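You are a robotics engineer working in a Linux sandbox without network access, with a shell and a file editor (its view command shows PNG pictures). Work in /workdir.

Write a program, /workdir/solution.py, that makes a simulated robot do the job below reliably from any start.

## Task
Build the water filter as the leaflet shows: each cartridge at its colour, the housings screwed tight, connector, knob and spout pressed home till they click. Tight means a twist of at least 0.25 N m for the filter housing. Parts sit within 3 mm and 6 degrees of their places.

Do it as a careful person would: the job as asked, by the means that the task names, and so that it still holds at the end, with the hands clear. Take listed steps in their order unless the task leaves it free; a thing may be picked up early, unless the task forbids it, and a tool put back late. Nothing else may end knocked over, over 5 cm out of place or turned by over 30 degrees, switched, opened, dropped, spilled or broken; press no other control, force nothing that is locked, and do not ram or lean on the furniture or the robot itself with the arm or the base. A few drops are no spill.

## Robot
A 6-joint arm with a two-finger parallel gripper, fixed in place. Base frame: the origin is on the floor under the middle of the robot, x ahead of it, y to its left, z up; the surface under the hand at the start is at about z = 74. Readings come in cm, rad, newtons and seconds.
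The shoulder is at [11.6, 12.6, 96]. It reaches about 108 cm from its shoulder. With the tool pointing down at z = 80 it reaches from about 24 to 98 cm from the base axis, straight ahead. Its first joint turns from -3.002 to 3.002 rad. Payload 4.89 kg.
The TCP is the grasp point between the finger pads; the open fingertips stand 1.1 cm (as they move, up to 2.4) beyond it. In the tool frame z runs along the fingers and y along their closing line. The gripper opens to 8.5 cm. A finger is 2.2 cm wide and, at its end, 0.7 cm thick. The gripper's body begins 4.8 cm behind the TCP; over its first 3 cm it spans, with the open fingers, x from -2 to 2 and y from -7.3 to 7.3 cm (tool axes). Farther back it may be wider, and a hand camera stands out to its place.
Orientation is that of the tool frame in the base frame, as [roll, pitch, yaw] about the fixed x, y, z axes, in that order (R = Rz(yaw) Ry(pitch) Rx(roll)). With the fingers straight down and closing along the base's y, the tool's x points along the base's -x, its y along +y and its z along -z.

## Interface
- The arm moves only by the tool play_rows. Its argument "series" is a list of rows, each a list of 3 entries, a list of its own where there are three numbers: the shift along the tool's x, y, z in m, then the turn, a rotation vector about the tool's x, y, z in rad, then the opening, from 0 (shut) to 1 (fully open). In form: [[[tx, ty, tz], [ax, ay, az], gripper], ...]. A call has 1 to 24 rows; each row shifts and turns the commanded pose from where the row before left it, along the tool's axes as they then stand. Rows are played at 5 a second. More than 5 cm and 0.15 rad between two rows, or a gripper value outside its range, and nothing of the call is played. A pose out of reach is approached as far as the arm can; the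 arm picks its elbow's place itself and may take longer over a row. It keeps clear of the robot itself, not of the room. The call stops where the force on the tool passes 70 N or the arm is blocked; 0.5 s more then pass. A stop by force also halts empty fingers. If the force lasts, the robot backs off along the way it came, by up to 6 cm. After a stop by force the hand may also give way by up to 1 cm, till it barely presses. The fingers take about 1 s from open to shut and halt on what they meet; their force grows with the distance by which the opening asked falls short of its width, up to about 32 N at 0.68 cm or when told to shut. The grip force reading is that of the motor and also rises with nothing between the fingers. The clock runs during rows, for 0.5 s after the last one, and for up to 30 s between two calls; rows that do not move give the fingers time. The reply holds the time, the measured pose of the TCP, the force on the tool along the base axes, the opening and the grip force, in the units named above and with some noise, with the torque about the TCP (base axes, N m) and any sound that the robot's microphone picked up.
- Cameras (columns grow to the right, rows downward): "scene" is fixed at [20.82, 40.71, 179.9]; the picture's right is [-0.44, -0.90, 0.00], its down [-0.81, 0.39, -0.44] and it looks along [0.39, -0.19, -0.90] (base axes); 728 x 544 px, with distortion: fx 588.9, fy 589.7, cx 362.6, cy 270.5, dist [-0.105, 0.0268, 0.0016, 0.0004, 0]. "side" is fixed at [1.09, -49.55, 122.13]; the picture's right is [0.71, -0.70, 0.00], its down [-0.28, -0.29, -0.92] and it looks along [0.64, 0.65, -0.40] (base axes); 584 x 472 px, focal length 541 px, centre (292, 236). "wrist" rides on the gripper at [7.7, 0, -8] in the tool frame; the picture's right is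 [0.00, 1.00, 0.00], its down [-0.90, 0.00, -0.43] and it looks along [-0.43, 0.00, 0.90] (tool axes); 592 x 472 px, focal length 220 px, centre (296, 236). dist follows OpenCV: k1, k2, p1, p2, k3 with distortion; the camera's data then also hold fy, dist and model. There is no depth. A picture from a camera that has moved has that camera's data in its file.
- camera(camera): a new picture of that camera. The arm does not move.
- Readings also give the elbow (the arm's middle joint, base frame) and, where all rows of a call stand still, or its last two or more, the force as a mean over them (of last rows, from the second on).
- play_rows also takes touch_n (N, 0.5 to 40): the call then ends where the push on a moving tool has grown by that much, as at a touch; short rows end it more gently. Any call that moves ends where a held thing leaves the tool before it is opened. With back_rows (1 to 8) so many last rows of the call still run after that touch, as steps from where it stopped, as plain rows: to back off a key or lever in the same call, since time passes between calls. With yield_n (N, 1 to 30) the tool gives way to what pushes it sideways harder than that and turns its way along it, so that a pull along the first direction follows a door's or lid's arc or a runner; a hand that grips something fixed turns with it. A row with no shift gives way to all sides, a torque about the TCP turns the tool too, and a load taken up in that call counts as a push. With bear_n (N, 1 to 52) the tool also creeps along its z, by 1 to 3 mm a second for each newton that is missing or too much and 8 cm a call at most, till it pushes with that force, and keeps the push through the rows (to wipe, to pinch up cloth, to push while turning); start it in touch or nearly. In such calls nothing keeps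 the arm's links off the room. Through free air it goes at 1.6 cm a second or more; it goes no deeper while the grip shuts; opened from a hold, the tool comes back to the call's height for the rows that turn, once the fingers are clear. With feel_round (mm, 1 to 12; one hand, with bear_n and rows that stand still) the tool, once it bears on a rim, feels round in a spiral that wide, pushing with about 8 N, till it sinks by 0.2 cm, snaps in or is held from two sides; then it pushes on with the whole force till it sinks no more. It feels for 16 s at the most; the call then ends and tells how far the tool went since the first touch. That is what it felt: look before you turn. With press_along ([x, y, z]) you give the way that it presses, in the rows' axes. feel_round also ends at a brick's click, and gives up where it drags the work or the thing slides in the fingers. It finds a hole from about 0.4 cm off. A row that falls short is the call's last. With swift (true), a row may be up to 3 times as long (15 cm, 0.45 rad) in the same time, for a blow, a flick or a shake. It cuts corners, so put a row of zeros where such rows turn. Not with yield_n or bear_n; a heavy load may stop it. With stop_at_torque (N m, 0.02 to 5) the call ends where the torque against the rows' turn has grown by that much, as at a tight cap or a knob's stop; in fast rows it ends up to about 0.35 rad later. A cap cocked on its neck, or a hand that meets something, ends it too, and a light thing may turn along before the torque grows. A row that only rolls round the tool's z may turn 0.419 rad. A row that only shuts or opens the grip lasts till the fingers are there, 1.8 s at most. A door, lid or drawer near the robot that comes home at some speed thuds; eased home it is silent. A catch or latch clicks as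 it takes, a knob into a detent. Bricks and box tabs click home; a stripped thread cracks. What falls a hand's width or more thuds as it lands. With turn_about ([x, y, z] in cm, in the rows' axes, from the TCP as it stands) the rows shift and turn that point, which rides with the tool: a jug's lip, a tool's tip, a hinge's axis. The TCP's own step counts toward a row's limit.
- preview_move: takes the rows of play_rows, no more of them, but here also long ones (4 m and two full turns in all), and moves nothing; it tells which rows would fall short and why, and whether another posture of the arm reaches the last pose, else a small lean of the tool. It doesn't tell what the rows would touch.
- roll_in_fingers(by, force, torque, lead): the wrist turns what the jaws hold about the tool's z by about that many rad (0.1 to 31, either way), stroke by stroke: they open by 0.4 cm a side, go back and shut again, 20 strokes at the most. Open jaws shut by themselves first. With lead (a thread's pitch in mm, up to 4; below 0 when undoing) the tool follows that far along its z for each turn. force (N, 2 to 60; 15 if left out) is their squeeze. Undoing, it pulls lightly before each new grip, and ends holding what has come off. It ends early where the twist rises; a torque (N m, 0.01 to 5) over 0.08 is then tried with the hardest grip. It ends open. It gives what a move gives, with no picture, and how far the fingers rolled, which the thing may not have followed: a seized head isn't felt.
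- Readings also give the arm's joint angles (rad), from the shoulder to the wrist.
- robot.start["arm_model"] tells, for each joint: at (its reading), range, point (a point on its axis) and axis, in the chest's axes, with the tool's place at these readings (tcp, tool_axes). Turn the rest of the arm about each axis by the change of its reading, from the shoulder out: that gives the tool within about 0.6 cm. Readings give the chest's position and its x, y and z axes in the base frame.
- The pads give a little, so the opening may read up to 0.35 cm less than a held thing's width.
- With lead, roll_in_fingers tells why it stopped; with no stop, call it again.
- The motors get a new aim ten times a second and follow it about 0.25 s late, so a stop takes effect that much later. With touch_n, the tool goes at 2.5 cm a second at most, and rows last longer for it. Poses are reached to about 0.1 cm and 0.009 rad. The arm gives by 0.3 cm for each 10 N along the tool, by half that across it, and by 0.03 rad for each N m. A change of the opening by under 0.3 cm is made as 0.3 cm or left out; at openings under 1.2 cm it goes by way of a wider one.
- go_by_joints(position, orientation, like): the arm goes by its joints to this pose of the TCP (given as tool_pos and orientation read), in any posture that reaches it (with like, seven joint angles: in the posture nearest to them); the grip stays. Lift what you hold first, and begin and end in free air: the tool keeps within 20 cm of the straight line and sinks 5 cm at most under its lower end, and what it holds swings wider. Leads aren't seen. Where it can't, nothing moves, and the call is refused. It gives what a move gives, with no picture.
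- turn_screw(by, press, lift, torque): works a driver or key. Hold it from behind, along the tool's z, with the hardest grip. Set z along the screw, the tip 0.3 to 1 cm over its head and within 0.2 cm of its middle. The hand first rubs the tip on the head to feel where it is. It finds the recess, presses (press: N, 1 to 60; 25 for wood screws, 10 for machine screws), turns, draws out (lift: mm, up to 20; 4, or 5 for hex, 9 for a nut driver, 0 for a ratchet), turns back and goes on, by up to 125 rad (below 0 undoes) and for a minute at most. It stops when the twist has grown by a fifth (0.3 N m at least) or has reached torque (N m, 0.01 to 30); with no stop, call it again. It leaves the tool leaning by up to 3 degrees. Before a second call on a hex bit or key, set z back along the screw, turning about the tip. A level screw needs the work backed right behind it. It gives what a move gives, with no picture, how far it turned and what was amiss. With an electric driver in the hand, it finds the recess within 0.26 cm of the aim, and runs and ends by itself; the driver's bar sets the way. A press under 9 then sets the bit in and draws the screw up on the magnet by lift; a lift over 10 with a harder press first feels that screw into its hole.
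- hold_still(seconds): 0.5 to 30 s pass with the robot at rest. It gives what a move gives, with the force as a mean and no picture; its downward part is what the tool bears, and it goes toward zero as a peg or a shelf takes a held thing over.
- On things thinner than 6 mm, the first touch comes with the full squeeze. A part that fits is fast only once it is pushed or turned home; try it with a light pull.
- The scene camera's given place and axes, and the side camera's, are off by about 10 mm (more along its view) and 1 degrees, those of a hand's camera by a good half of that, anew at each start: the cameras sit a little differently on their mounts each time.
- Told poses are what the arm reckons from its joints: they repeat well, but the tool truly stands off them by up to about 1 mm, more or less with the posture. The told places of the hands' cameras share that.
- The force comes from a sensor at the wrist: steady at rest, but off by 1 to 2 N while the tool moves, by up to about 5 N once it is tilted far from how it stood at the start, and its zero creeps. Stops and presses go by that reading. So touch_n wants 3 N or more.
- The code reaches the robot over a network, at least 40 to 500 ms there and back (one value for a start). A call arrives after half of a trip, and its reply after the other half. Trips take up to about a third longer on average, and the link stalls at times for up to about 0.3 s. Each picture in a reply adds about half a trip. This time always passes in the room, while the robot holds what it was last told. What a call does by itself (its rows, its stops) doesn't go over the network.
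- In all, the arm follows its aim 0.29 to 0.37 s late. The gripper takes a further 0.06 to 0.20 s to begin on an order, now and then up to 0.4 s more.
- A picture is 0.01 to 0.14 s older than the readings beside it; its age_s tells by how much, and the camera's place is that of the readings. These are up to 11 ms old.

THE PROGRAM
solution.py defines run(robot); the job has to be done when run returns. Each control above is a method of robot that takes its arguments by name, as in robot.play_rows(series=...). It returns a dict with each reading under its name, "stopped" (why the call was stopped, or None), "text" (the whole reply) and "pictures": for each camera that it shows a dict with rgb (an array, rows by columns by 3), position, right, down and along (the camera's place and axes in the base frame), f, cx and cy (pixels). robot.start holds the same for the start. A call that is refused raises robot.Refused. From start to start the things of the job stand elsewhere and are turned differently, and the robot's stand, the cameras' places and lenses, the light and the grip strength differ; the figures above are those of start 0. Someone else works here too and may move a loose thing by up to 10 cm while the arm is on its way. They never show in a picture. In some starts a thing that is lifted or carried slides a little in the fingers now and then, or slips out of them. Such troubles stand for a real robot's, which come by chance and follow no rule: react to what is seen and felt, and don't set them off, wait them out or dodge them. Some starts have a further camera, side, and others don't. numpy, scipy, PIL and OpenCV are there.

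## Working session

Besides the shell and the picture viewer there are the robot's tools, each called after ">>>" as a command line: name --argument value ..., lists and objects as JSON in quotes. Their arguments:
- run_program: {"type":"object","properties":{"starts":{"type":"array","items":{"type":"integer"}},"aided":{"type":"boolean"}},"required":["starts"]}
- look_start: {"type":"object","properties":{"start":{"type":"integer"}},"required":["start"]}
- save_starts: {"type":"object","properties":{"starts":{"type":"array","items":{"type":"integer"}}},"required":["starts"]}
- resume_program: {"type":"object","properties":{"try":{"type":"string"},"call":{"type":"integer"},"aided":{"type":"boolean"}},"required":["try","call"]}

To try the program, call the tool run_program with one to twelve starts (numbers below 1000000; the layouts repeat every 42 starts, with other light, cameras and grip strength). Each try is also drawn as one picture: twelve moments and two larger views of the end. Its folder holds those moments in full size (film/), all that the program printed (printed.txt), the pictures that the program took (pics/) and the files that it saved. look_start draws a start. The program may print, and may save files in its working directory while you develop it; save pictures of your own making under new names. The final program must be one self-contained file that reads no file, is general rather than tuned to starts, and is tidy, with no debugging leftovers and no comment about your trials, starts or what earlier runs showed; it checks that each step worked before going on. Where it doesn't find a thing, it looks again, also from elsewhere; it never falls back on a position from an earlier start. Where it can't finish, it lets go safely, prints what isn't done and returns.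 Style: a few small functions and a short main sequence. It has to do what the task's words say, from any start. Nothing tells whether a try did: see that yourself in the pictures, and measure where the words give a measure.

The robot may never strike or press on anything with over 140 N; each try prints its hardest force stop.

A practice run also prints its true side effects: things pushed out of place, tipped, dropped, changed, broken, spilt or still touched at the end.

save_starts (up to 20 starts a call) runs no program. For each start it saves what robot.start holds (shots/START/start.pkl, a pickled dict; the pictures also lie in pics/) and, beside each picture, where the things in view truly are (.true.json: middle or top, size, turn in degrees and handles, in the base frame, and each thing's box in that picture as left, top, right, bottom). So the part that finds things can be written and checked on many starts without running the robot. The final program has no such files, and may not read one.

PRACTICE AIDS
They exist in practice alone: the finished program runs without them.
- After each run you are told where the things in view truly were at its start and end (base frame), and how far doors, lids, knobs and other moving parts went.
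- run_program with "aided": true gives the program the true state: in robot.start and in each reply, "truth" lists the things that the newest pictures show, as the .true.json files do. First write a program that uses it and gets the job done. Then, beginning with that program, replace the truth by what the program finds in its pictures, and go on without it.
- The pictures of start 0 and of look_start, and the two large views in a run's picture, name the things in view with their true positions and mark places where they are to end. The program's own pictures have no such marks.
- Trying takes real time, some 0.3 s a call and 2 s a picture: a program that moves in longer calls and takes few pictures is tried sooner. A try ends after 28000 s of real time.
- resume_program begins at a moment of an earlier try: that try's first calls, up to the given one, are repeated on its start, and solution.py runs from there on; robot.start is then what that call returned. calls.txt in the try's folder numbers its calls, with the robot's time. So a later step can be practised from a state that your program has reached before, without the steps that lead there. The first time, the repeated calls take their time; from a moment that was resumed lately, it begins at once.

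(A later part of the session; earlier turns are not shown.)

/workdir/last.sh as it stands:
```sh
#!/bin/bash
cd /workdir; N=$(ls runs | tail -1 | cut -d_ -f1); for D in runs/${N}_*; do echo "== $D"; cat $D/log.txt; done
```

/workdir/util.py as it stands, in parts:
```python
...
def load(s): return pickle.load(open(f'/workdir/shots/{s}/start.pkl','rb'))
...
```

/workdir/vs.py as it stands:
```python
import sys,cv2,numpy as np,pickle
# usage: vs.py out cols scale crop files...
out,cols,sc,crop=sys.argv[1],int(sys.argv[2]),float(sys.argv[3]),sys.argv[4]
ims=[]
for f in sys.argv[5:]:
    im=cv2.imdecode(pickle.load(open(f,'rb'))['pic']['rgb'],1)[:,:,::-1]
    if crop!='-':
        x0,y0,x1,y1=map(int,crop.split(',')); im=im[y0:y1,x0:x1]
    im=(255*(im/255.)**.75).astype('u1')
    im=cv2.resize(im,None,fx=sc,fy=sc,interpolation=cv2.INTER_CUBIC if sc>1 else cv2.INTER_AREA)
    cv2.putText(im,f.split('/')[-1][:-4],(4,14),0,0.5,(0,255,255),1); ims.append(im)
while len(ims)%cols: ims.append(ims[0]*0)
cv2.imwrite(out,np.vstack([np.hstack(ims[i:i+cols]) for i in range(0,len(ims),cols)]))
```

```bash
/workdir/last.sh | sed "s/; the commanded pose[^\"']*//; s/, \[[0-9.]*, [0-9.]*, [0-9.]*\])/)/"
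```

```text
== runs/009_start31
cal 0.9711712 [ 0.55 -0.23 -0.07] [-0.31 -0.09 -0.2 ] off [-0.04 -0.18 -0.02]
at 31.9 tcp [-24.81  -9.19   3.3 ] F [-0.2, -0.2, 0.0] T [0.02, -0.03, 0.02] w 6.84 0.1 ([-24.82, -9.17, 1.92], -90.0, 0) 
grip 5.35 34.3 tcp [-24.81  -9.2    3.31] F [-0.1, -0.2, 0.1] T [0.01, -0.02, 0.02] w 5.41 0.7 ([-24.81, -9.27, 1.92], -90.0, 0) ['mean force: [-0.12, -0.08, 0.14]']
lift 36.3 tcp [-24.8   -9.23   6.34] F [0.4, -0.2, -0.1] T [0.01, 0.04, 0.01] w 5.36 0.7 ([-24.81, -9.27, 4.32], -90.0, 0) 
over 41.2 tcp [-11.29   0.02   7.23] F [0.3, 0.1, 0.3] T [-0.02, 0.04, 0.01] w 5.33 0.1 ([-24.81, -9.27, 1.92], -90.0, 0) 
down 44.5 tcp [-11.3    0.05   4.9 ] F [0.2, 0.3, 0.2] T [-0.05, 0.03, 0.01] w 5.33 0.1 ([-24.81, -9.27, 1.92], -90.0, 0) 
open 46.5 tcp [-11.31   0.02   4.8 ] F [0.3, 0.1, 0.3] T [-0.02, 0.02, 0.01] w 6.53 0.0 ([-24.81, -9.27, 1.92], -90.0, 0) ['mean force: [0.0, 0.1, 0.97]']
up 48.1 tcp [-11.25   0.07   9.83] F [0.2, -0.2, 0.5] T [0.02, 0.02, 0.0] w 6.53 0.0 ([-24.81, -9.27, 1.92], -90.0, 0) 
at 55.4 tcp [-31.85  -9.96   3.33] F [0.2, -0.1, -0.2] T [0.03, 0.01, 0.01] w 6.84 0.0 ([-31.77, -9.96, 1.93], -90.0, 0) 
grip 5.2 57.7 tcp [-31.86  -9.96   3.35] F [-0.1, -0.2, -0.2] T [0.04, -0.02, 0.0] w 5.28 0.9 ([-31.76, -10.06, 1.93], -90.0, 0) ['mean force: [0.0, -0.03, -0.05]']
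lift 59.7 tcp [-31.74  -9.98   6.33] F [-0.3, 0.0, 0.3] T [-0.02, -0.06, 0.01] w 5.25 0.7 ([-31.66, -10.05, 4.13], -90.0, 1) 
over 65.3 tcp [-2.76 -0.03  7.16] F [0.1, -0.1, 0.2] T [0.01, -0.01, 0.01] w 5.25 0.0 ([-24.81, -9.27, 1.92], -90.0, 0) 
down 68.8 tcp [-2.78  0.02  4.9 ] F [0.0, 0.0, 1.1] T [-0.01, -0.01, 0.02] w 5.25 0.0 ([-24.81, -9.27, 1.92], -90.0, 0) ["stopped in row 8: the force on the tool changed by as much as was asked's line, as far along as the tool got"]
open 71.0 tcp [-2.78  0.03  4.91] F [0.2, 0.3, 0.7] T [-0.06, 0.02, 0.01] w 6.53 0.1 ([-24.81, -9.27, 1.92], -90.0, 0) ['mean force: [0.13, 0.16, 0.84]']
up 72.7 tcp [-2.78 -0.    9.94] F [0.1, -0.1, -0.2] T [0.01, -0.01, 0.0] w 6.53 0.0 ([-24.81, -9.27, 1.92], -90.0, 0) 
at 80.0 tcp [-38.69 -10.72   3.33] F [0.0, 0.1, 0.8] T [-0.01, 0.01, 0.03] w 6.84 0.1 ([-38.73, -10.75, 1.94], -90.0, 0) 
grip 4.9 82.8 tcp [-38.71 -10.8    3.36] F [0.4, 0.0, 1.2] T [-0.02, 0.05, 0.02] w 4.97 0.8 ([-38.72, -10.85, 1.94], -90.0, 0) ['mean force: [0.29, -0.08, 0.79]']
lift 84.9 tcp [-38.74 -10.77   6.36] F [0.0, 0.1, -0.2] T [-0.03, 0.0, 0.0] w 4.97 0.1 ([-38.82, -10.87, 1.94], -90.0, 0) 
over 91.2 tcp [5.71 0.02 7.2 ] F [0.0, -0.2, 0.2] T [0.03, 0.0, 0.02] w 4.97 0.0 ([-24.81, -9.27, 1.92], -90.0, 0) 
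down 94.6 tcp [ 5.71 -0.    4.96] F [-0.3, 0.1, 1.0] T [-0.01, -0.02, 0.02] w 4.97 0.1 ([-24.81, -9.27, 1.92], -90.0, 0) ["stopped in row 8: the force on the tool changed by as much as was asked's line, as far along as the tool got"]
open 96.8 tcp [5.71 0.01 4.96] F [0.0, 0.0, 0.5] T [0.0, -0.01, 0.02] w 6.55 0.1 ([-24.81, -9.27, 1.92], -90.0, 0) ['mean force: [-0.06, 0.03, 0.56]']
up 98.4 tcp [5.72 0.   9.98] F [-0.2, 0.1, -0.5] T [-0.04, -0.03, 0.0] w 6.55 0.0 ([-24.81, -9.27, 1.92], -90.0, 0) 
grip 112.1 tcp [-33.2    8.76   8.73] F [0.4, 0.1, 0.3] T [-0.03, 0.06, 0.0] w 3.72 31.8 ([-33.19, 8.7, 5.23], -86.0, 0) ['mean force: [0.36, 0.21, 0.18]']
over 116.9 tcp [-11.17   0.02  13.72] F [-0.3, 0.1, 0.1] T [-0.02, -0.06, 0.0] w 3.72 32.1 ([-11.16, -0.06, 10.31], -86.0, 0) 
down 120.7 tcp [-11.2    0.09  10.5 ] F [0.2, 0.3, 0.8] T [-0.03, -0.02, 0.0] w 3.72 31.7 ([-11.17, 0.04, 7.11], -86.0, 0) ["stopped in row 10: the force on the tool changed by as much as was asked's line, as far along as the tool got"]
up 123.9 tcp [-11.17   0.08  16.55] F [0.1, 0.1, 0.2] T [-0.02, 0.01, 0.01] w 5.51 0.0 ([-11.16, -0.06, 7.01], -86.0, 0) 
grip 136.7 tcp [-26.61   6.72   8.71] F [0.0, 0.3, 0.6] T [-0.05, -0.04, 0.0] w 3.69 31.1 ([-26.62, 6.63, 5.32], -90.0, 0) ['mean force: [-0.02, 0.3, 0.58]']
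over 141.5 tcp [-2.7  -0.04 13.74] F [0.3, 0.1, 0.1] T [-0.01, 0.03, 0.01] w 3.69 31.1 ([-2.7, -0.11, 10.3], -90.0, 0) 
down 145.2 tcp [-2.68  0.02 10.5 ] F [0.0, 0.3, 0.9] T [-0.03, -0.01, 0.02] w 3.69 31.0 ([-2.71, -0.01, 7.1], -90.0, 0) ["stopped in row 10: the force on the tool changed by as much as was asked's line, as far along as the tool got"]
up 148.6 tcp [-2.63 -0.01 16.45] F [-0.2, 0.1, -0.1] T [-0.02, -0.03, 0.0] w 5.49 0.0 ([-2.71, -0.01, 7.0], -90.0, 0) 
grip 161.7 tcp [-49.64   8.79   7.76] F [-0.6, -0.1, 0.7] T [-0.01, -0.1, -0.01] w 3.8 31.8 ([-49.6, 8.74, 4.34], -13.0, 0) ['mean force: [-0.42, -0.17, 0.5]']
over 167.1 tcp [ 5.51  0.19 13.61] F [2.7, 12.3, -1.8] T [0.38, -0.24, -0.2] w 3.8 31.7 ([5.43, 0.12, 10.2], -13.0, 1) 
down 169.2 tcp [ 5.48  0.18 13.57] F [2.8, 8.1, -1.1] T [0.17, -0.11, -0.16] w 3.8 31.7 ([5.43, 0.12, 10.1], -13.0, 2) ["stopped in row 2: the force on the tool changed by as much as was asked's line, as far along as the tool got"]
up 172.8 tcp [ 5.69  0.29 19.55] F [0.1, 0.3, 0.3] T [-0.03, -0.02, -0.01] w 5.49 0.1 ([-2.78, 12.06, 1.9], -127.0, 90) 
grip 186.9 tcp [-39.24   4.16   3.43] F [-0.7, 0.1, 0.5] T [-0.02, -0.11, 0.02] w 4.39 31.1 ([-39.03, 4.21, 1.63], -126.0, 0) ['mean force: [-0.54, 0.19, 0.54]']
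over 192.4 tcp [-11.23   0.08  14.08] F [-0.4, 0.3, 0.2] T [-0.05, -0.06, 0.0] w 4.39 31.1 ([-11.07, 0.05, 12.31], -126.0, 0) 
down 195.9 tcp [-11.22   0.07  11.95] F [-0.3, 0.3, 0.4] T [-0.04, -0.06, 0.01] w 4.39 31.3 ([-11.07, 0.05, 10.11], -126.0, 0) 
up 198.9 tcp [-11.22   0.08  15.98] F [0.1, 0.1, 0.2] T [-0.03, 0.01, 0.0] w 6.01 0.0 ([-10.98, 0.06, 0.61], -128.0, 0) 
grip 211.7 tcp [-32.68  -1.99   3.48] F [-0.2, 0.3, 0.5] T [-0.06, -0.03, 0.01] w 4.37 31.6 ([-32.48, -1.99, 1.63], -90.0, 0) ['mean force: [-0.32, 0.35, 0.47]']
over 217.1 tcp [-2.76  0.05 14.14] F [-0.5, 0.4, 0.1] T [-0.07, -0.08, 0.01] w 4.37 31.3 ([-2.61, 0.01, 12.3], -90.0, 1) 
down 220.6 tcp [-2.71  0.03 11.94] F [0.1, 0.2, 0.5] T [-0.03, 0.01, 0.02] w 4.37 31.6 ([-2.51, 0.02, 10.2], -90.0, 37) 
up 223.6 tcp [-2.69  0.04 15.98] F [-0.2, 0.2, 0.2] T [-0.05, -0.04, 0.01] w 6.03 0.0 ([-3.43, 1.02, 3.4], -94.0, 0) 
grip 237.3 tcp [-35.93  19.48   2.39] F [-0.2, 0.2, 0.1] T [-0.03, -0.03, 0.02] w 4.37 31.0 ([-35.73, 19.48, 0.63], -163.0, 0) ['mean force: [-0.27, 0.14, 0.18]']
over 242.9 tcp [ 5.82  0.   14.14] F [-0.2, -0.2, 0.1] T [0.03, -0.04, 0.01] w 4.37 31.4 ([5.95, -0.03, 12.39], -163.0, 0) 
down 246.2 tcp [ 5.76  0.17 13.52] F [0.5, 0.2, 3.2] T [-0.06, 0.05, 0.01] w 4.37 31.6 ([5.93, 0.17, 11.79], -163.0, 6) ["stopped in row 8: the force on the tool changed by as much as was asked's line, as far along as the tool got"]
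up 249.2 tcp [ 5.82  0.05 17.47] F [-0.5, 0.5, -0.1] T [-0.07, -0.08, -0.01] w 6.01 0.0 ([-3.43, 1.02, 3.4], -94.0, 0) 
grip 264.0 tcp [24.25 12.6   9.83] F [-0.1, 0.0, 0.0] T [-0.01, -0.03, 0.01] w 0.0 25.2 ([30.72, 13.06, 5.87], -88.0, 0) ['mean force: [-0.12, 0.14, -0.01]']
over 270.7 tcp [-11.15  -0.01  21.67] F [-0.2, 0.0, 0.5] T [-0.01, -0.04, 0.0] w 0.0 25.5 ([30.72, 13.06, 5.87], -88.0, 0) 
down 276.5 tcp [-11.19   0.04  11.7 ] F [-0.2, 0.3, 0.6] T [-0.06, -0.04, 0.01] w 0.0 25.3 ([30.72, 13.06, 5.87], -88.0, 0) 
roll 279.8 tcp [-11.19   0.04  11.7 ] F [-0.2, 0.1, 0.7] T [-0.04, -0.04, 0.01] w 0.0 25.6 ([30.72, 13.06, 5.87], -88.0, 0) ['mean force: [-0.14, 0.25, 0.7]', 'fingers rolled: 0.0', 'strokes: 0', 'stopped: the jaws are shut, and hold nothing']
roll 282.3 tcp [-11.19   0.04  11.7 ] F [-0.2, 0.2, 0.7] T [-0.04, -0.03, 0.01] w 0.0 25.8 ([30.72, 13.06, 5.87], -88.0, 0) ['mean force: [-0.14, 0.26, 0.72]', 'fingers rolled: 0.0', 'strokes: 0', 'stopped: the jaws are shut, and hold nothing']
roll 284.8 tcp [-11.19   0.04  11.7 ] F [-0.2, 0.2, 0.7] T [-0.03, -0.04, 0.01] w 0.0 25.5 ([30.72, 13.06, 5.87], -88.0, 0) ['mean force: [-0.13, 0.26, 0.7]', 'fingers rolled: 0.0', 'strokes: 0', 'stopped: the jaws are shut, and hold nothing']
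roll 287.4 tcp [-11.19   0.04  11.7 ] F [-0.1, 0.5, 0.5] T [-0.09, -0.02, 0.01] w 0.0 25.8 ([30.72, 13.06, 5.87], -88.0, 0) ['mean force: [-0.13, 0.25, 0.7]', 'fingers rolled: 0.0', 'strokes: 0', 'stopped: the jaws are shut, and hold nothing']
up 291.2 tcp [-11.18  -0.01  19.77] F [-0.1, 0.2, -0.2] T [-0.03, -0.02, 0.0] w 7.05 0.1 ([30.72, 13.06, 5.87], -88.0, 0) 
grip 309.5 tcp [31.93 13.41  9.85] F [-0.2, 0.1, -0.5] T [-0.02, -0.03, 0.0] w 5.25 31.5 ([30.71, 13.16, 5.87], -88.0, 0) ['mean force: [-0.13, 0.06, -0.41]']
over 316.2 tcp [-2.63 -0.01 21.66] F [0.6, -0.1, -0.4] T [-0.01, 0.08, 0.02] w 5.25 31.2 ([-3.88, -0.24, 17.7], -88.0, 0) 
down 318.8 tcp [-2.65  0.   20.17] F [0.1, 0.1, 0.5] T [-0.03, -0.03, 0.02] w 5.25 31.2 ([-3.88, -0.24, 16.2], -88.0, 1) ["stopped in row 5: the force on the tool changed by as much as was asked's line, as far along as the tool got"]
turn 321.3 tcp [-2.59  0.12 20.04] F [1.1, -0.6, 4.1] T [-0.15, 0.03, 0.02] w 5.25 31.0 ([-3.22, 1.04, 16.0], -145.0, 3) 
turn 323.1 tcp [-2.67  0.   19.33] F [0.2, 0.5, -0.3] T [-0.07, -0.02, 0.02] w 5.25 31.2 ([-2.13, 1.17, 15.3], 158.0, 4) 
turn 324.9 tcp [-2.62  0.31 18.79] F [8.8, -0.6, 2.8] T [-0.25, -0.67, 0.19] w 5.28 31.8 ([-0.89, 0.91, 14.9], 101.0, 5) 
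turn 326.8 tcp [-2.59  0.16 18.21] F [4.1, -2.7, -0.6] T [-0.26, -0.51, 0.22] w 5.33 31.9 ([-0.66, -1.18, 14.5], 48.0, 15) 
turn 336.1 tcp [-2.68  0.04 17.05] F [0.1, -0.1, 0.3] T [0.01, 0.01, 0.01] w 0.0 25.7 ([8.62, 6.52, 2.79], -115.0, 91) 
turn 337.9 tcp [-2.69  0.04 15.86] F [-0.2, 0.5, 0.1] T [-0.09, -0.04, 0.01] w 0.0 26.4 ([8.62, 6.52, 2.79], -115.0, 91) 
turn 339.8 tcp [-2.66  0.04 14.69] F [-0.2, 0.1, 0.2] T [-0.03, -0.03, 0.0] w 0.0 26.4 ([8.62, 6.52, 2.79], -115.0, 91) 
turn 341.6 tcp [-2.69  0.07 13.5 ] F [-0.4, 0.4, 0.1] T [-0.06, -0.07, 0.02] w 0.0 25.7 ([8.62, 6.52, 2.79], -115.0, 91) 
turn 350.8 tcp [-2.68  0.06 12.42] F [0.0, 0.4, 0.1] T [-0.06, -0.02, 0.01] w 0.0 25.5 ([8.62, 6.52, 2.79], -115.0, 91) 
turn 352.7 tcp [-2.64  0.03 11.45] F [-0.1, 0.2, 0.0] T [-0.04, -0.03, 0.01] w 0.0 25.5 ([8.62, 6.52, 2.79], -115.0, 91) 
turn 354.4 tcp [-2.66  0.06 10.3 ] F [-0.4, -0.2, 0.4] T [0.02, -0.06, 0.01] w 0.0 25.7 ([8.62, 6.52, 2.79], -115.0, 91) 
turn 356.3 tcp [-2.68  0.02  9.21] F [-0.1, 0.0, 0.1] T [-0.01, -0.02, 0.01] w 0.0 26.2 ([8.62, 6.52, 2.79], -115.0, 91) 
turn 365.6 tcp [-2.66  0.05  7.99] F [-0.4, 0.3, 0.0] T [-0.06, -0.06, 0.01] w 0.0 25.7 ([8.62, 6.52, 2.79], -115.0, 91) 
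turn 367.4 tcp [-2.67  0.04  6.96] F [0.2, 0.3, 0.2] T [-0.05, 0.01, 0.01] w 0.0 26.0 ([8.62, 6.52, 2.79], -115.0, 91) 
turn 369.2 tcp [-2.49  0.33  6.49] F [1.3, 0.1, 2.0] T [-0.02, 0.13, 0.01] w 0.0 26.2 ([8.72, 6.53, 2.79], -115.0, 91) ['stopped in row 4: the torque grew by the amount asked']
up 373.0 tcp [-2.46  0.31 14.4 ] F [-0.3, 0.0, -0.4] T [-0.01, -0.05, -0.01] w 6.97 0.2 ([8.93, 6.45, 2.69], -115.0, 91) 
grip 390.8 tcp [39.83 14.28  9.87] F [-0.4, 0.0, -0.3] T [-0.01, -0.02, 0.0] w 5.25 31.0 ([38.46, 14.05, 5.86], -88.0, 0) ['mean force: [-0.4, -0.01, -0.09]']
over 397.4 tcp [ 5.87 -0.01 21.64] F [-0.2, -0.2, -0.6] T [0.0, -0.02, 0.0] w 5.25 30.9 ([4.47, -0.19, 17.6], -88.0, 0) 
down 403.2 tcp [ 5.86  0.12 12.82] F [0.8, 0.1, 1.3] T [-0.03, 0.0, 0.0] w 5.25 31.0 ([4.55, -0.09, 8.8], -88.0, 0) ["stopped in row 21: the force on the tool changed by as much as was asked's line, as far along as the tool got"]
turn 405.7 tcp [ 5.86  0.05 12.14] F [-0.2, -0.4, -0.7] T [0.04, -0.04, 0.01] w 5.25 30.8 ([5.11, 1.19, 8.1], -146.0, 0) 
turn 407.6 tcp [ 5.86  0.1  11.71] F [0.3, -0.5, 7.6] T [-0.21, -0.16, 0.05] w 5.25 31.1 ([6.57, 1.55, 7.69], 157.0, 1) 
turn 409.7 tcp [ 5.95  0.25 11.73] F [3.9, -0.8, 6.9] T [-0.24, 0.1, 0.0] w 5.25 30.6 ([7.59, 0.56, 7.69], 100.0, 0) 
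turn 411.4 tcp [ 6.13  0.61 11.84] F [-0.6, -0.1, -0.2] T [0.0, -0.08, 0.01] w 3.48 0.0 ([9.28, -0.15, 7.99], 91.0, 8) ['stopped in row 4: the torque grew by the amount asked']
up 415.2 tcp [ 6.13  0.59 19.88] F [-0.3, 0.0, -0.1] T [-0.02, -0.04, -0.01] w 6.99 0.1 ([9.99, -0.17, 7.69], 87.0, 0) 
```

```bash
cd /workdir; ls -ld --time-style=full-iso runs/00[6-9]*/log.txt runs/00[6-9]*/film.png runs/00[6-9]*/solution.py runs/009*/v001* runs/009*/v02[0-9]* | cut -c30-; python3 - <<'E'
import pickle,glob
for f in sorted(glob.glob('runs/009_start31/v*.pkl')):
    d=pickle.load(open(f,'rb')); print(f[-22:],[(t['name'][7:10],t['centre'][:2],t['yaw']) for t in d['truth'] if t['name'] in('filter base','filter spout')])
E
D=runs/009_start31; python3 vs.py pics/a.png 4 1.9 176,180,416,360 $D/v00[789]* $D/v010* $D/v01[345]* $D/v019*  $D/v02[5-9]* $D/v03[0-2]*
```

```text
650 1970-01-01 00:00:00.000000000 +0000 runs/006_start0/film.png
352 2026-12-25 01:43:46.226282432 +0000 runs/006_start0/solution.py
719 1970-01-01 00:00:00.000000000 +0000 runs/006_start23/film.png
352 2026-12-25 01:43:44.919151260 +0000 runs/006_start23/solution.py
957 1970-01-01 00:00:00.000000000 +0000 runs/006_start31/film.png
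352 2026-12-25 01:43:45.941033749 +0000 runs/006_start31/solution.py
620 1970-01-01 00:00:00.000000000 +0000 runs/007_start31/film.png
  0 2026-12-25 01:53:14.879528834 +0000 runs/007_start31/log.txt
580 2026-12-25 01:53:14.076260355 +0000 runs/007_start31/solution.py
090 1970-01-01 00:00:00.000000000 +0000 runs/008_start31/film.png
334 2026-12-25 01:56:12.971535343 +0000 runs/008_start31/log.txt
673 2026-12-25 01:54:01.277076222 +0000 runs/008_start31/solution.py
730 1970-01-01 00:00:00.000000000 +0000 runs/009_start31/film.png
647 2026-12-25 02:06:57.807558911 +0000 runs/009_start31/log.txt
122 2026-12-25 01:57:53.148782091 +0000 runs/009_start31/solution.py
566 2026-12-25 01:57:57.101475186 +0000 runs/009_start31/v001_cal.pkl
805 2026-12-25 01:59:32.681427069 +0000 runs/009_start31/v020_sealheld.pkl
055 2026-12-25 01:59:40.786041466 +0000 runs/009_start31/v021_sealover.pkl
489 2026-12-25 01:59:45.053826531 +0000 runs/009_start31/v022_sealdown.pkl
337 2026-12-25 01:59:49.963923089 +0000 runs/009_start31/v023_sealdone.pkl
683 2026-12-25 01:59:58.107543572 +0000 runs/009_start31/v024_sediment.pkl
723 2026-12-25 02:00:14.818426997 +0000 runs/009_start31/v025_sedimentheld.pkl
538 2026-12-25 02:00:23.777113393 +0000 runs/009_start31/v026_sedimentdone.pkl
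740 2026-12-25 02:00:28.381211259 +0000 runs/009_start31/v027_carbon.pkl
199 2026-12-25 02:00:43.394765344 +0000 runs/009_start31/v028_carbonheld.pkl
219 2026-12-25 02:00:51.911693326 +0000 runs/009_start31/v029_carbondone.pkl
9_start31/v001_cal.pkl [('bas', [59.3, 13.8], -97.0), ('spo', [56.3, -27.5], -90.0)]
9_start31/v002_cal.pkl [('bas', [59.3, 13.8], -97.0), ('spo', [56.3, -27.5], -90.0)]
9_start31/v003_cal.pkl [('bas', [59.3, 13.8], -97.0), ('spo', [56.3, -27.5], -90.0)]
9_start31/v004_cal.pkl [('bas', [59.3, 13.8], -97.0), ('spo', [56.3, -27.5], -90.0)]
9_start31/v005_cal.pkl [('bas', [59.3, 13.8], -97.0), ('spo', [56.3, -27.5], -90.0)]
_start31/v006_seal.pkl [('bas', [59.3, 13.8], -97.0), ('spo', [56.3, -27.5], -90.0)]
rt31/v007_sealgrip.pkl [('bas', [59.3, 13.8], -97.0), ('spo', [56.3, -27.5], -90.0)]
rt31/v008_sealheld.pkl [('bas', [59.3, 13.8], -97.0), ('spo', [56.3, -27.5], -90.0)]
rt31/v009_sealover.pkl [('bas', [59.3, 13.8], -97.0), ('spo', [56.3, -27.5], -90.0)]
rt31/v010_sealdown.pkl [('bas', [59.3, 13.8], -97.0), ('spo', [56.3, -27.5], -90.0)]
rt31/v011_sealdone.pkl [('bas', [59.3, 13.8], -97.0), ('spo', [56.3, -27.5], -90.0)]
_start31/v012_seal.pkl [('bas', [59.3, 13.8], -97.0), ('spo', [56.3, -27.5], -90.0)]
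rt31/v013_sealgrip.pkl [('bas', [59.3, 13.8], -97.0), ('spo', [56.3, -27.5], -90.0)]
rt31/v014_sealheld.pkl [('bas', [59.3, 13.8], -97.0), ('spo', [56.3, -27.5], -90.0)]
rt31/v015_sealover.pkl [('bas', [59.3, 13.8], -97.0), ('spo', [56.3, -27.5], -90.0)]
rt31/v016_sealdown.pkl [('bas', [59.3, 13.8], -97.0), ('spo', [56.3, -27.5], -90.0)]
rt31/v017_sealdone.pkl [('bas', [59.3, 13.8], -97.0), ('spo', [56.3, -27.5], -90.0)]
_start31/v018_seal.pkl [('bas', [59.3, 13.8], -97.0), ('spo', [56.3, -27.5], -90.0)]
rt31/v019_sealgrip.pkl [('bas', [59.3, 13.8], -97.0), ('spo', [56.3, -27.5], -90.0)]
rt31/v020_sealheld.pkl [('bas', [59.3, 13.8], -97.0), ('spo', [56.3, -27.5], -90.0)]
rt31/v021_sealover.pkl [('bas', [59.3, 13.8], -97.0), ('spo', [56.3, -27.5], -90.0)]
rt31/v022_sealdown.pkl [('bas', [59.3, 13.8], -97.0), ('spo', [56.3, -27.5], -90.0)]
rt31/v023_sealdone.pkl [('bas', [59.3, 13.8], -97.0), ('spo', [56.3, -27.5], -90.0)]
rt31/v024_sediment.pkl [('bas', [59.3, 13.8], -97.0), ('spo', [56.3, -27.5], -90.0)]
/v025_sedimentheld.pkl [('bas', [59.3, 13.8], -97.0), ('spo', [56.3, -27.5], -90.0)]
/v026_sedimentdone.pkl [('bas', [59.3, 13.8], -97.0), ('spo', [56.3, -27.5], -90.0)]
tart31/v027_carbon.pkl [('bas', [59.3, 13.8], -97.0), ('spo', [56.3, -27.5], -90.0)]
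31/v028_carbonheld.pkl [('bas', [59.3, 13.8], -97.0), ('spo', [56.3, -27.5], -90.0)]
31/v029_carbondone.pkl [('bas', [59.3, 13.8], -97.0), ('spo', [56.3, -27.5], -90.0)]
art31/v030_mineral.pkl [('bas', [59.3, 13.8], -97.0), ('spo', [56.3, -27.5], -90.0)]
1/v031_mineralheld.pkl [('bas', [56.2, 3.4], -91.0), ('spo', [56.5, -34.6], -99.0)]
1/v032_mineraldone.pkl [('bas', [56.2, 3.3], -91.0), ('spo', [56.5, -34.5], -99.0)]
9_start31/v033_cap.pkl [('bas', [56.2, 3.3], -91.0), ('spo', [56.5, -34.5], -99.0)]
art31/v034_capheld.pkl [('bas', [56.2, 3.3], -91.0), ('spo', [56.5, -34.5], -99.0)]
art31/v035_capdone.pkl [('bas', [56.2, 3.3], -91.0), ('spo', [56.5, -34.5], -99.0)]
9_start31/v036_cap.pkl [('bas', [56.2, 3.3], -91.0), ('spo', [56.5, -34.5], -99.0)]
art31/v037_capheld.pkl [('bas', [56.2, 3.3], -91.0), ('spo', [56.5, -34.5], -99.0)]
art31/v038_capdone.pkl [('bas', [56.2, 3.3], -91.0), ('spo', [56.5, -34.5], -99.0)]
9_start31/v039_cap.pkl [('bas', [56.2, 3.3], -91.0), ('spo', [56.5, -34.5], -99.0)]
art31/v040_capheld.pkl [('bas', [56.2, 3.3], -91.0), ('spo', [56.5, -34.5], -99.0)]
art31/v041_capdone.pkl [('bas', [56.2, 3.3], -91.0), ('spo', [56.5, -34.5], -99.0)]
art31/v042_housing.pkl [('bas', [56.2, 3.3], -91.0), ('spo', [56.5, -34.5], -99.0)]
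1/v043_housingheld.pkl [('bas', [56.2, 3.3], -91.0), ('spo', [56.5, -34.5], -99.0)]
1/v044_housingdown.pkl [('bas', [56.2, 3.3], -91.0), ('spo', [56.5, -34.5], -99.0)]
1/v045_housingdone.pkl [('bas', [56.2, 3.3], -91.0), ('spo', [56.5, -34.5], -99.0)]
art31/v046_housing.pkl [('bas', [56.2, 3.3], -91.0), ('spo', [56.5, -34.5], -99.0)]
1/v047_housingheld.pkl [('bas', [56.2, 3.3], -91.0), ('spo', [56.5, -34.5], -99.0)]
1/v048_housingdown.pkl [('bas', [56.2, 3.3], -91.0), ('spo', [56.5, -34.5], -99.0)]
1/v049_housingdone.pkl [('bas', [53.9, 4.0], -83.0), ('spo', [56.5, -34.5], -99.0)]
art31/v050_housing.pkl [('bas', [53.9, 4.0], -83.0), ('spo', [56.5, -34.5], -99.0)]
1/v051_housingheld.pkl [('bas', [53.9, 4.0], -83.0), ('spo', [56.5, -34.5], -99.0)]
1/v052_housingdown.pkl [('bas', [53.9, 4.0], -83.0), ('spo', [56.5, -34.5], -99.0)]
1/v053_housingdone.pkl [('bas', [53.9, 4.0], -83.0), ('spo', [56.5, -34.5], -99.0)]
start31/v054_spout.pkl [('bas', [53.9, 4.0], -83.0), ('spo', [56.5, -34.5], -99.0)]
start31/v055_spout.pkl [('bas', [53.9, 4.0], -83.0), ('spo', [56.5, -34.5], -99.0)]
start31/v056_spout.pkl [('bas', [53.9, 4.0], -83.0), ('spo', [56.5, -34.5], -99.0)]
start31/v057_spout.pkl [('bas', [53.9, 4.0], -83.0), ('spo', [56.5, -34.5], -99.0)]
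start31/v058_spout.pkl [('bas', [53.9, 4.0], -83.0), ('spo', [56.5, -34.5], -99.0)]
start31/v059_spout.pkl [('bas', [53.9, 4.0], -83.0), ('spo', [56.5, -34.5], -99.0)]
start31/v060_spout.pkl [('bas', [53.9, 4.0], -83.0), ('spo', [56.5, -34.5], -99.0)]
start31/v061_spout.pkl [('bas', [53.9, 4.0], -83.0), ('spo', [56.5, -34.5], -99.0)]
```

View /workdir/pics/a.png

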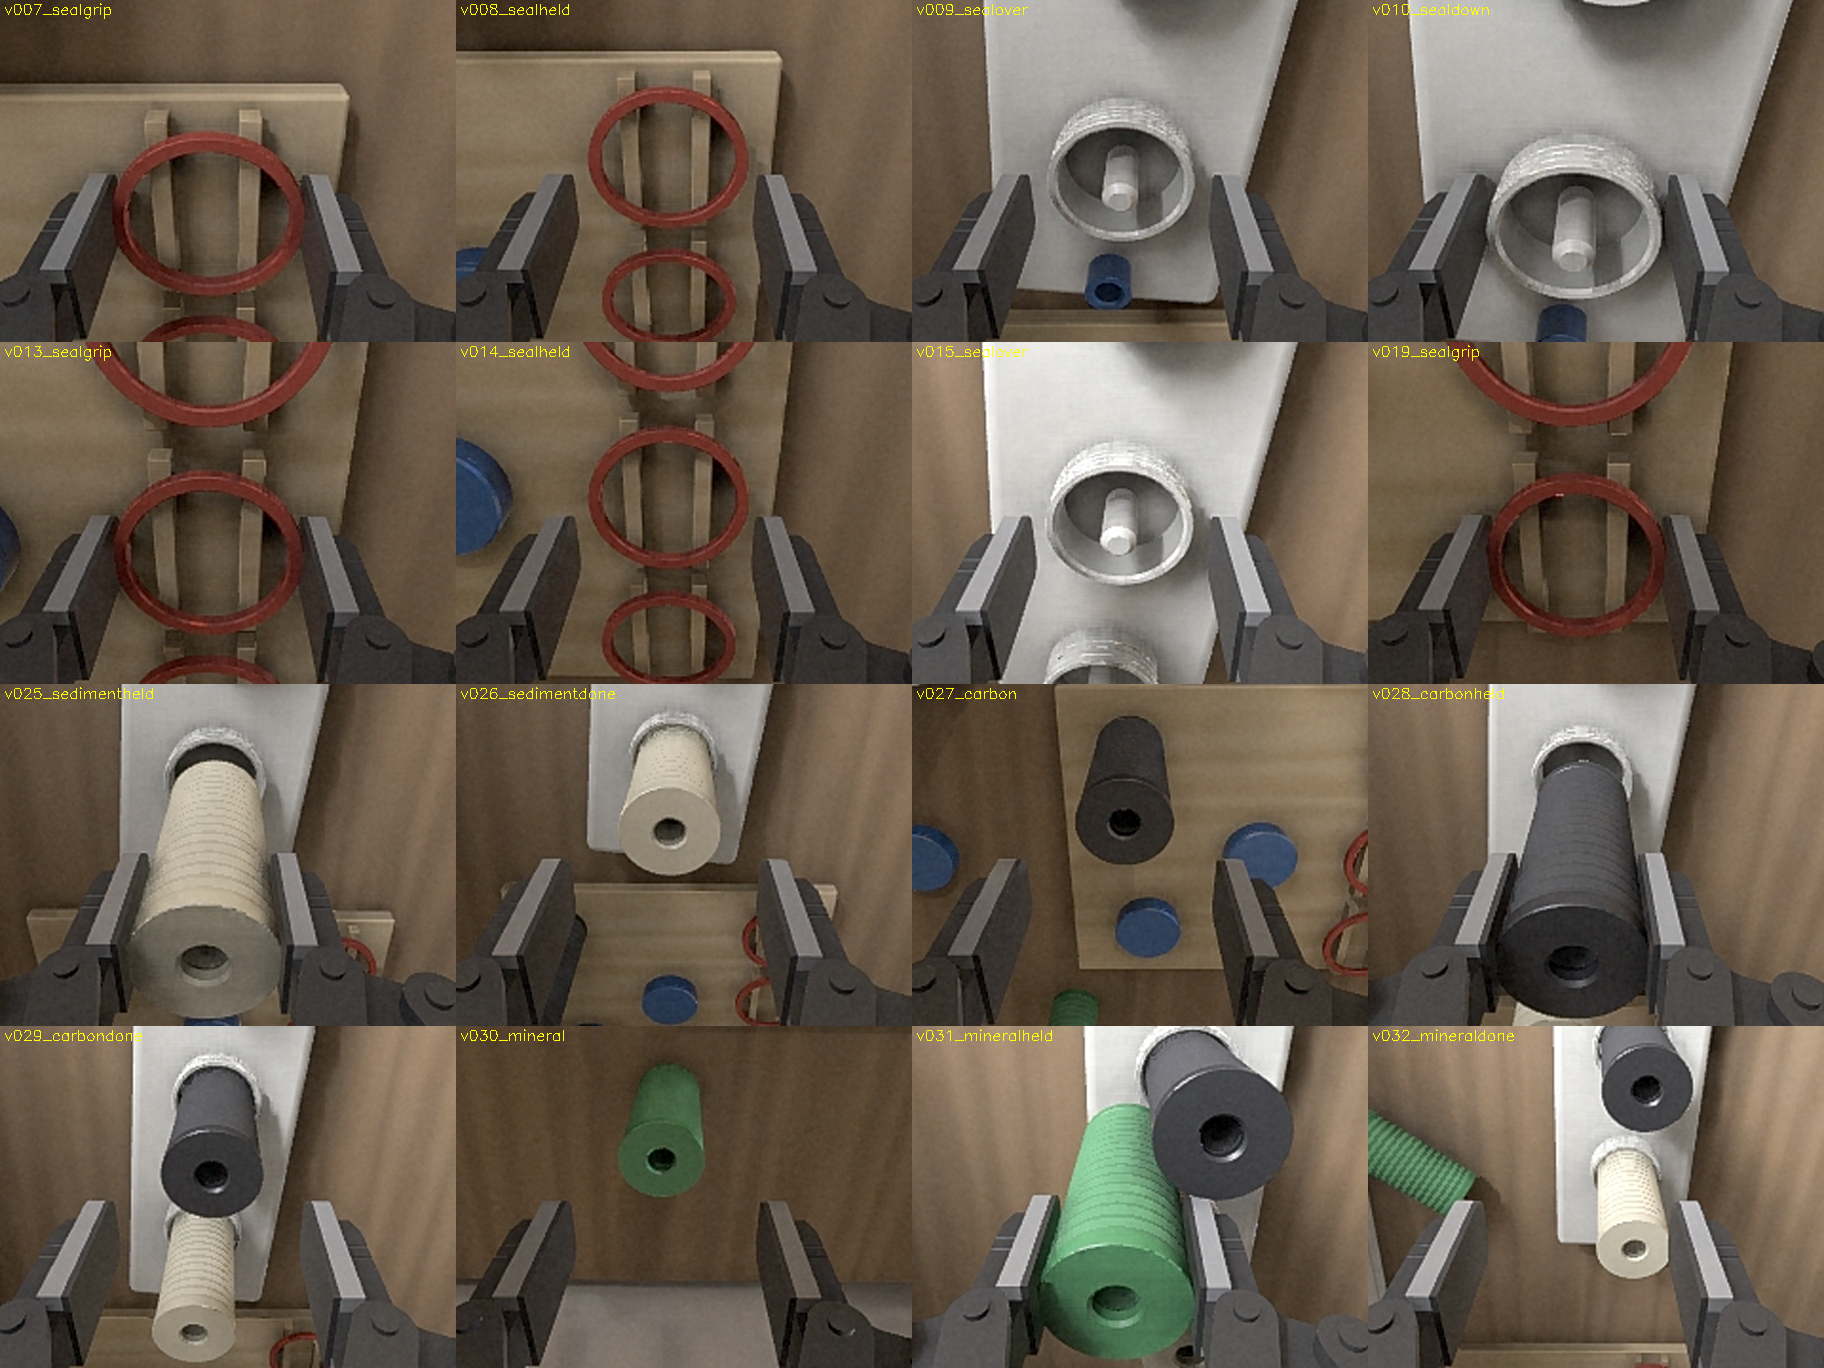

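```bash
cd /workdir; ls; ls dev dev/src runs
```

```text
dev
last.sh
pics
runs
sheet.py
shots
solution.py
start0
tab.py
tab2.py
util.py
vs.py
dev:
ba.py
basefit.py
cal0.npy
cal23.npy
cal31.npy
e1.py
e2.py
edge.py
exp_common.py
lib0.py
mk.sh
src

dev/src:
10_geometry.py
20_arm.py
30_vision.py

runs:
002_start1
005_start0
006_start0
006_start23
006_start31
007_start31
008_start31
009_start31
```

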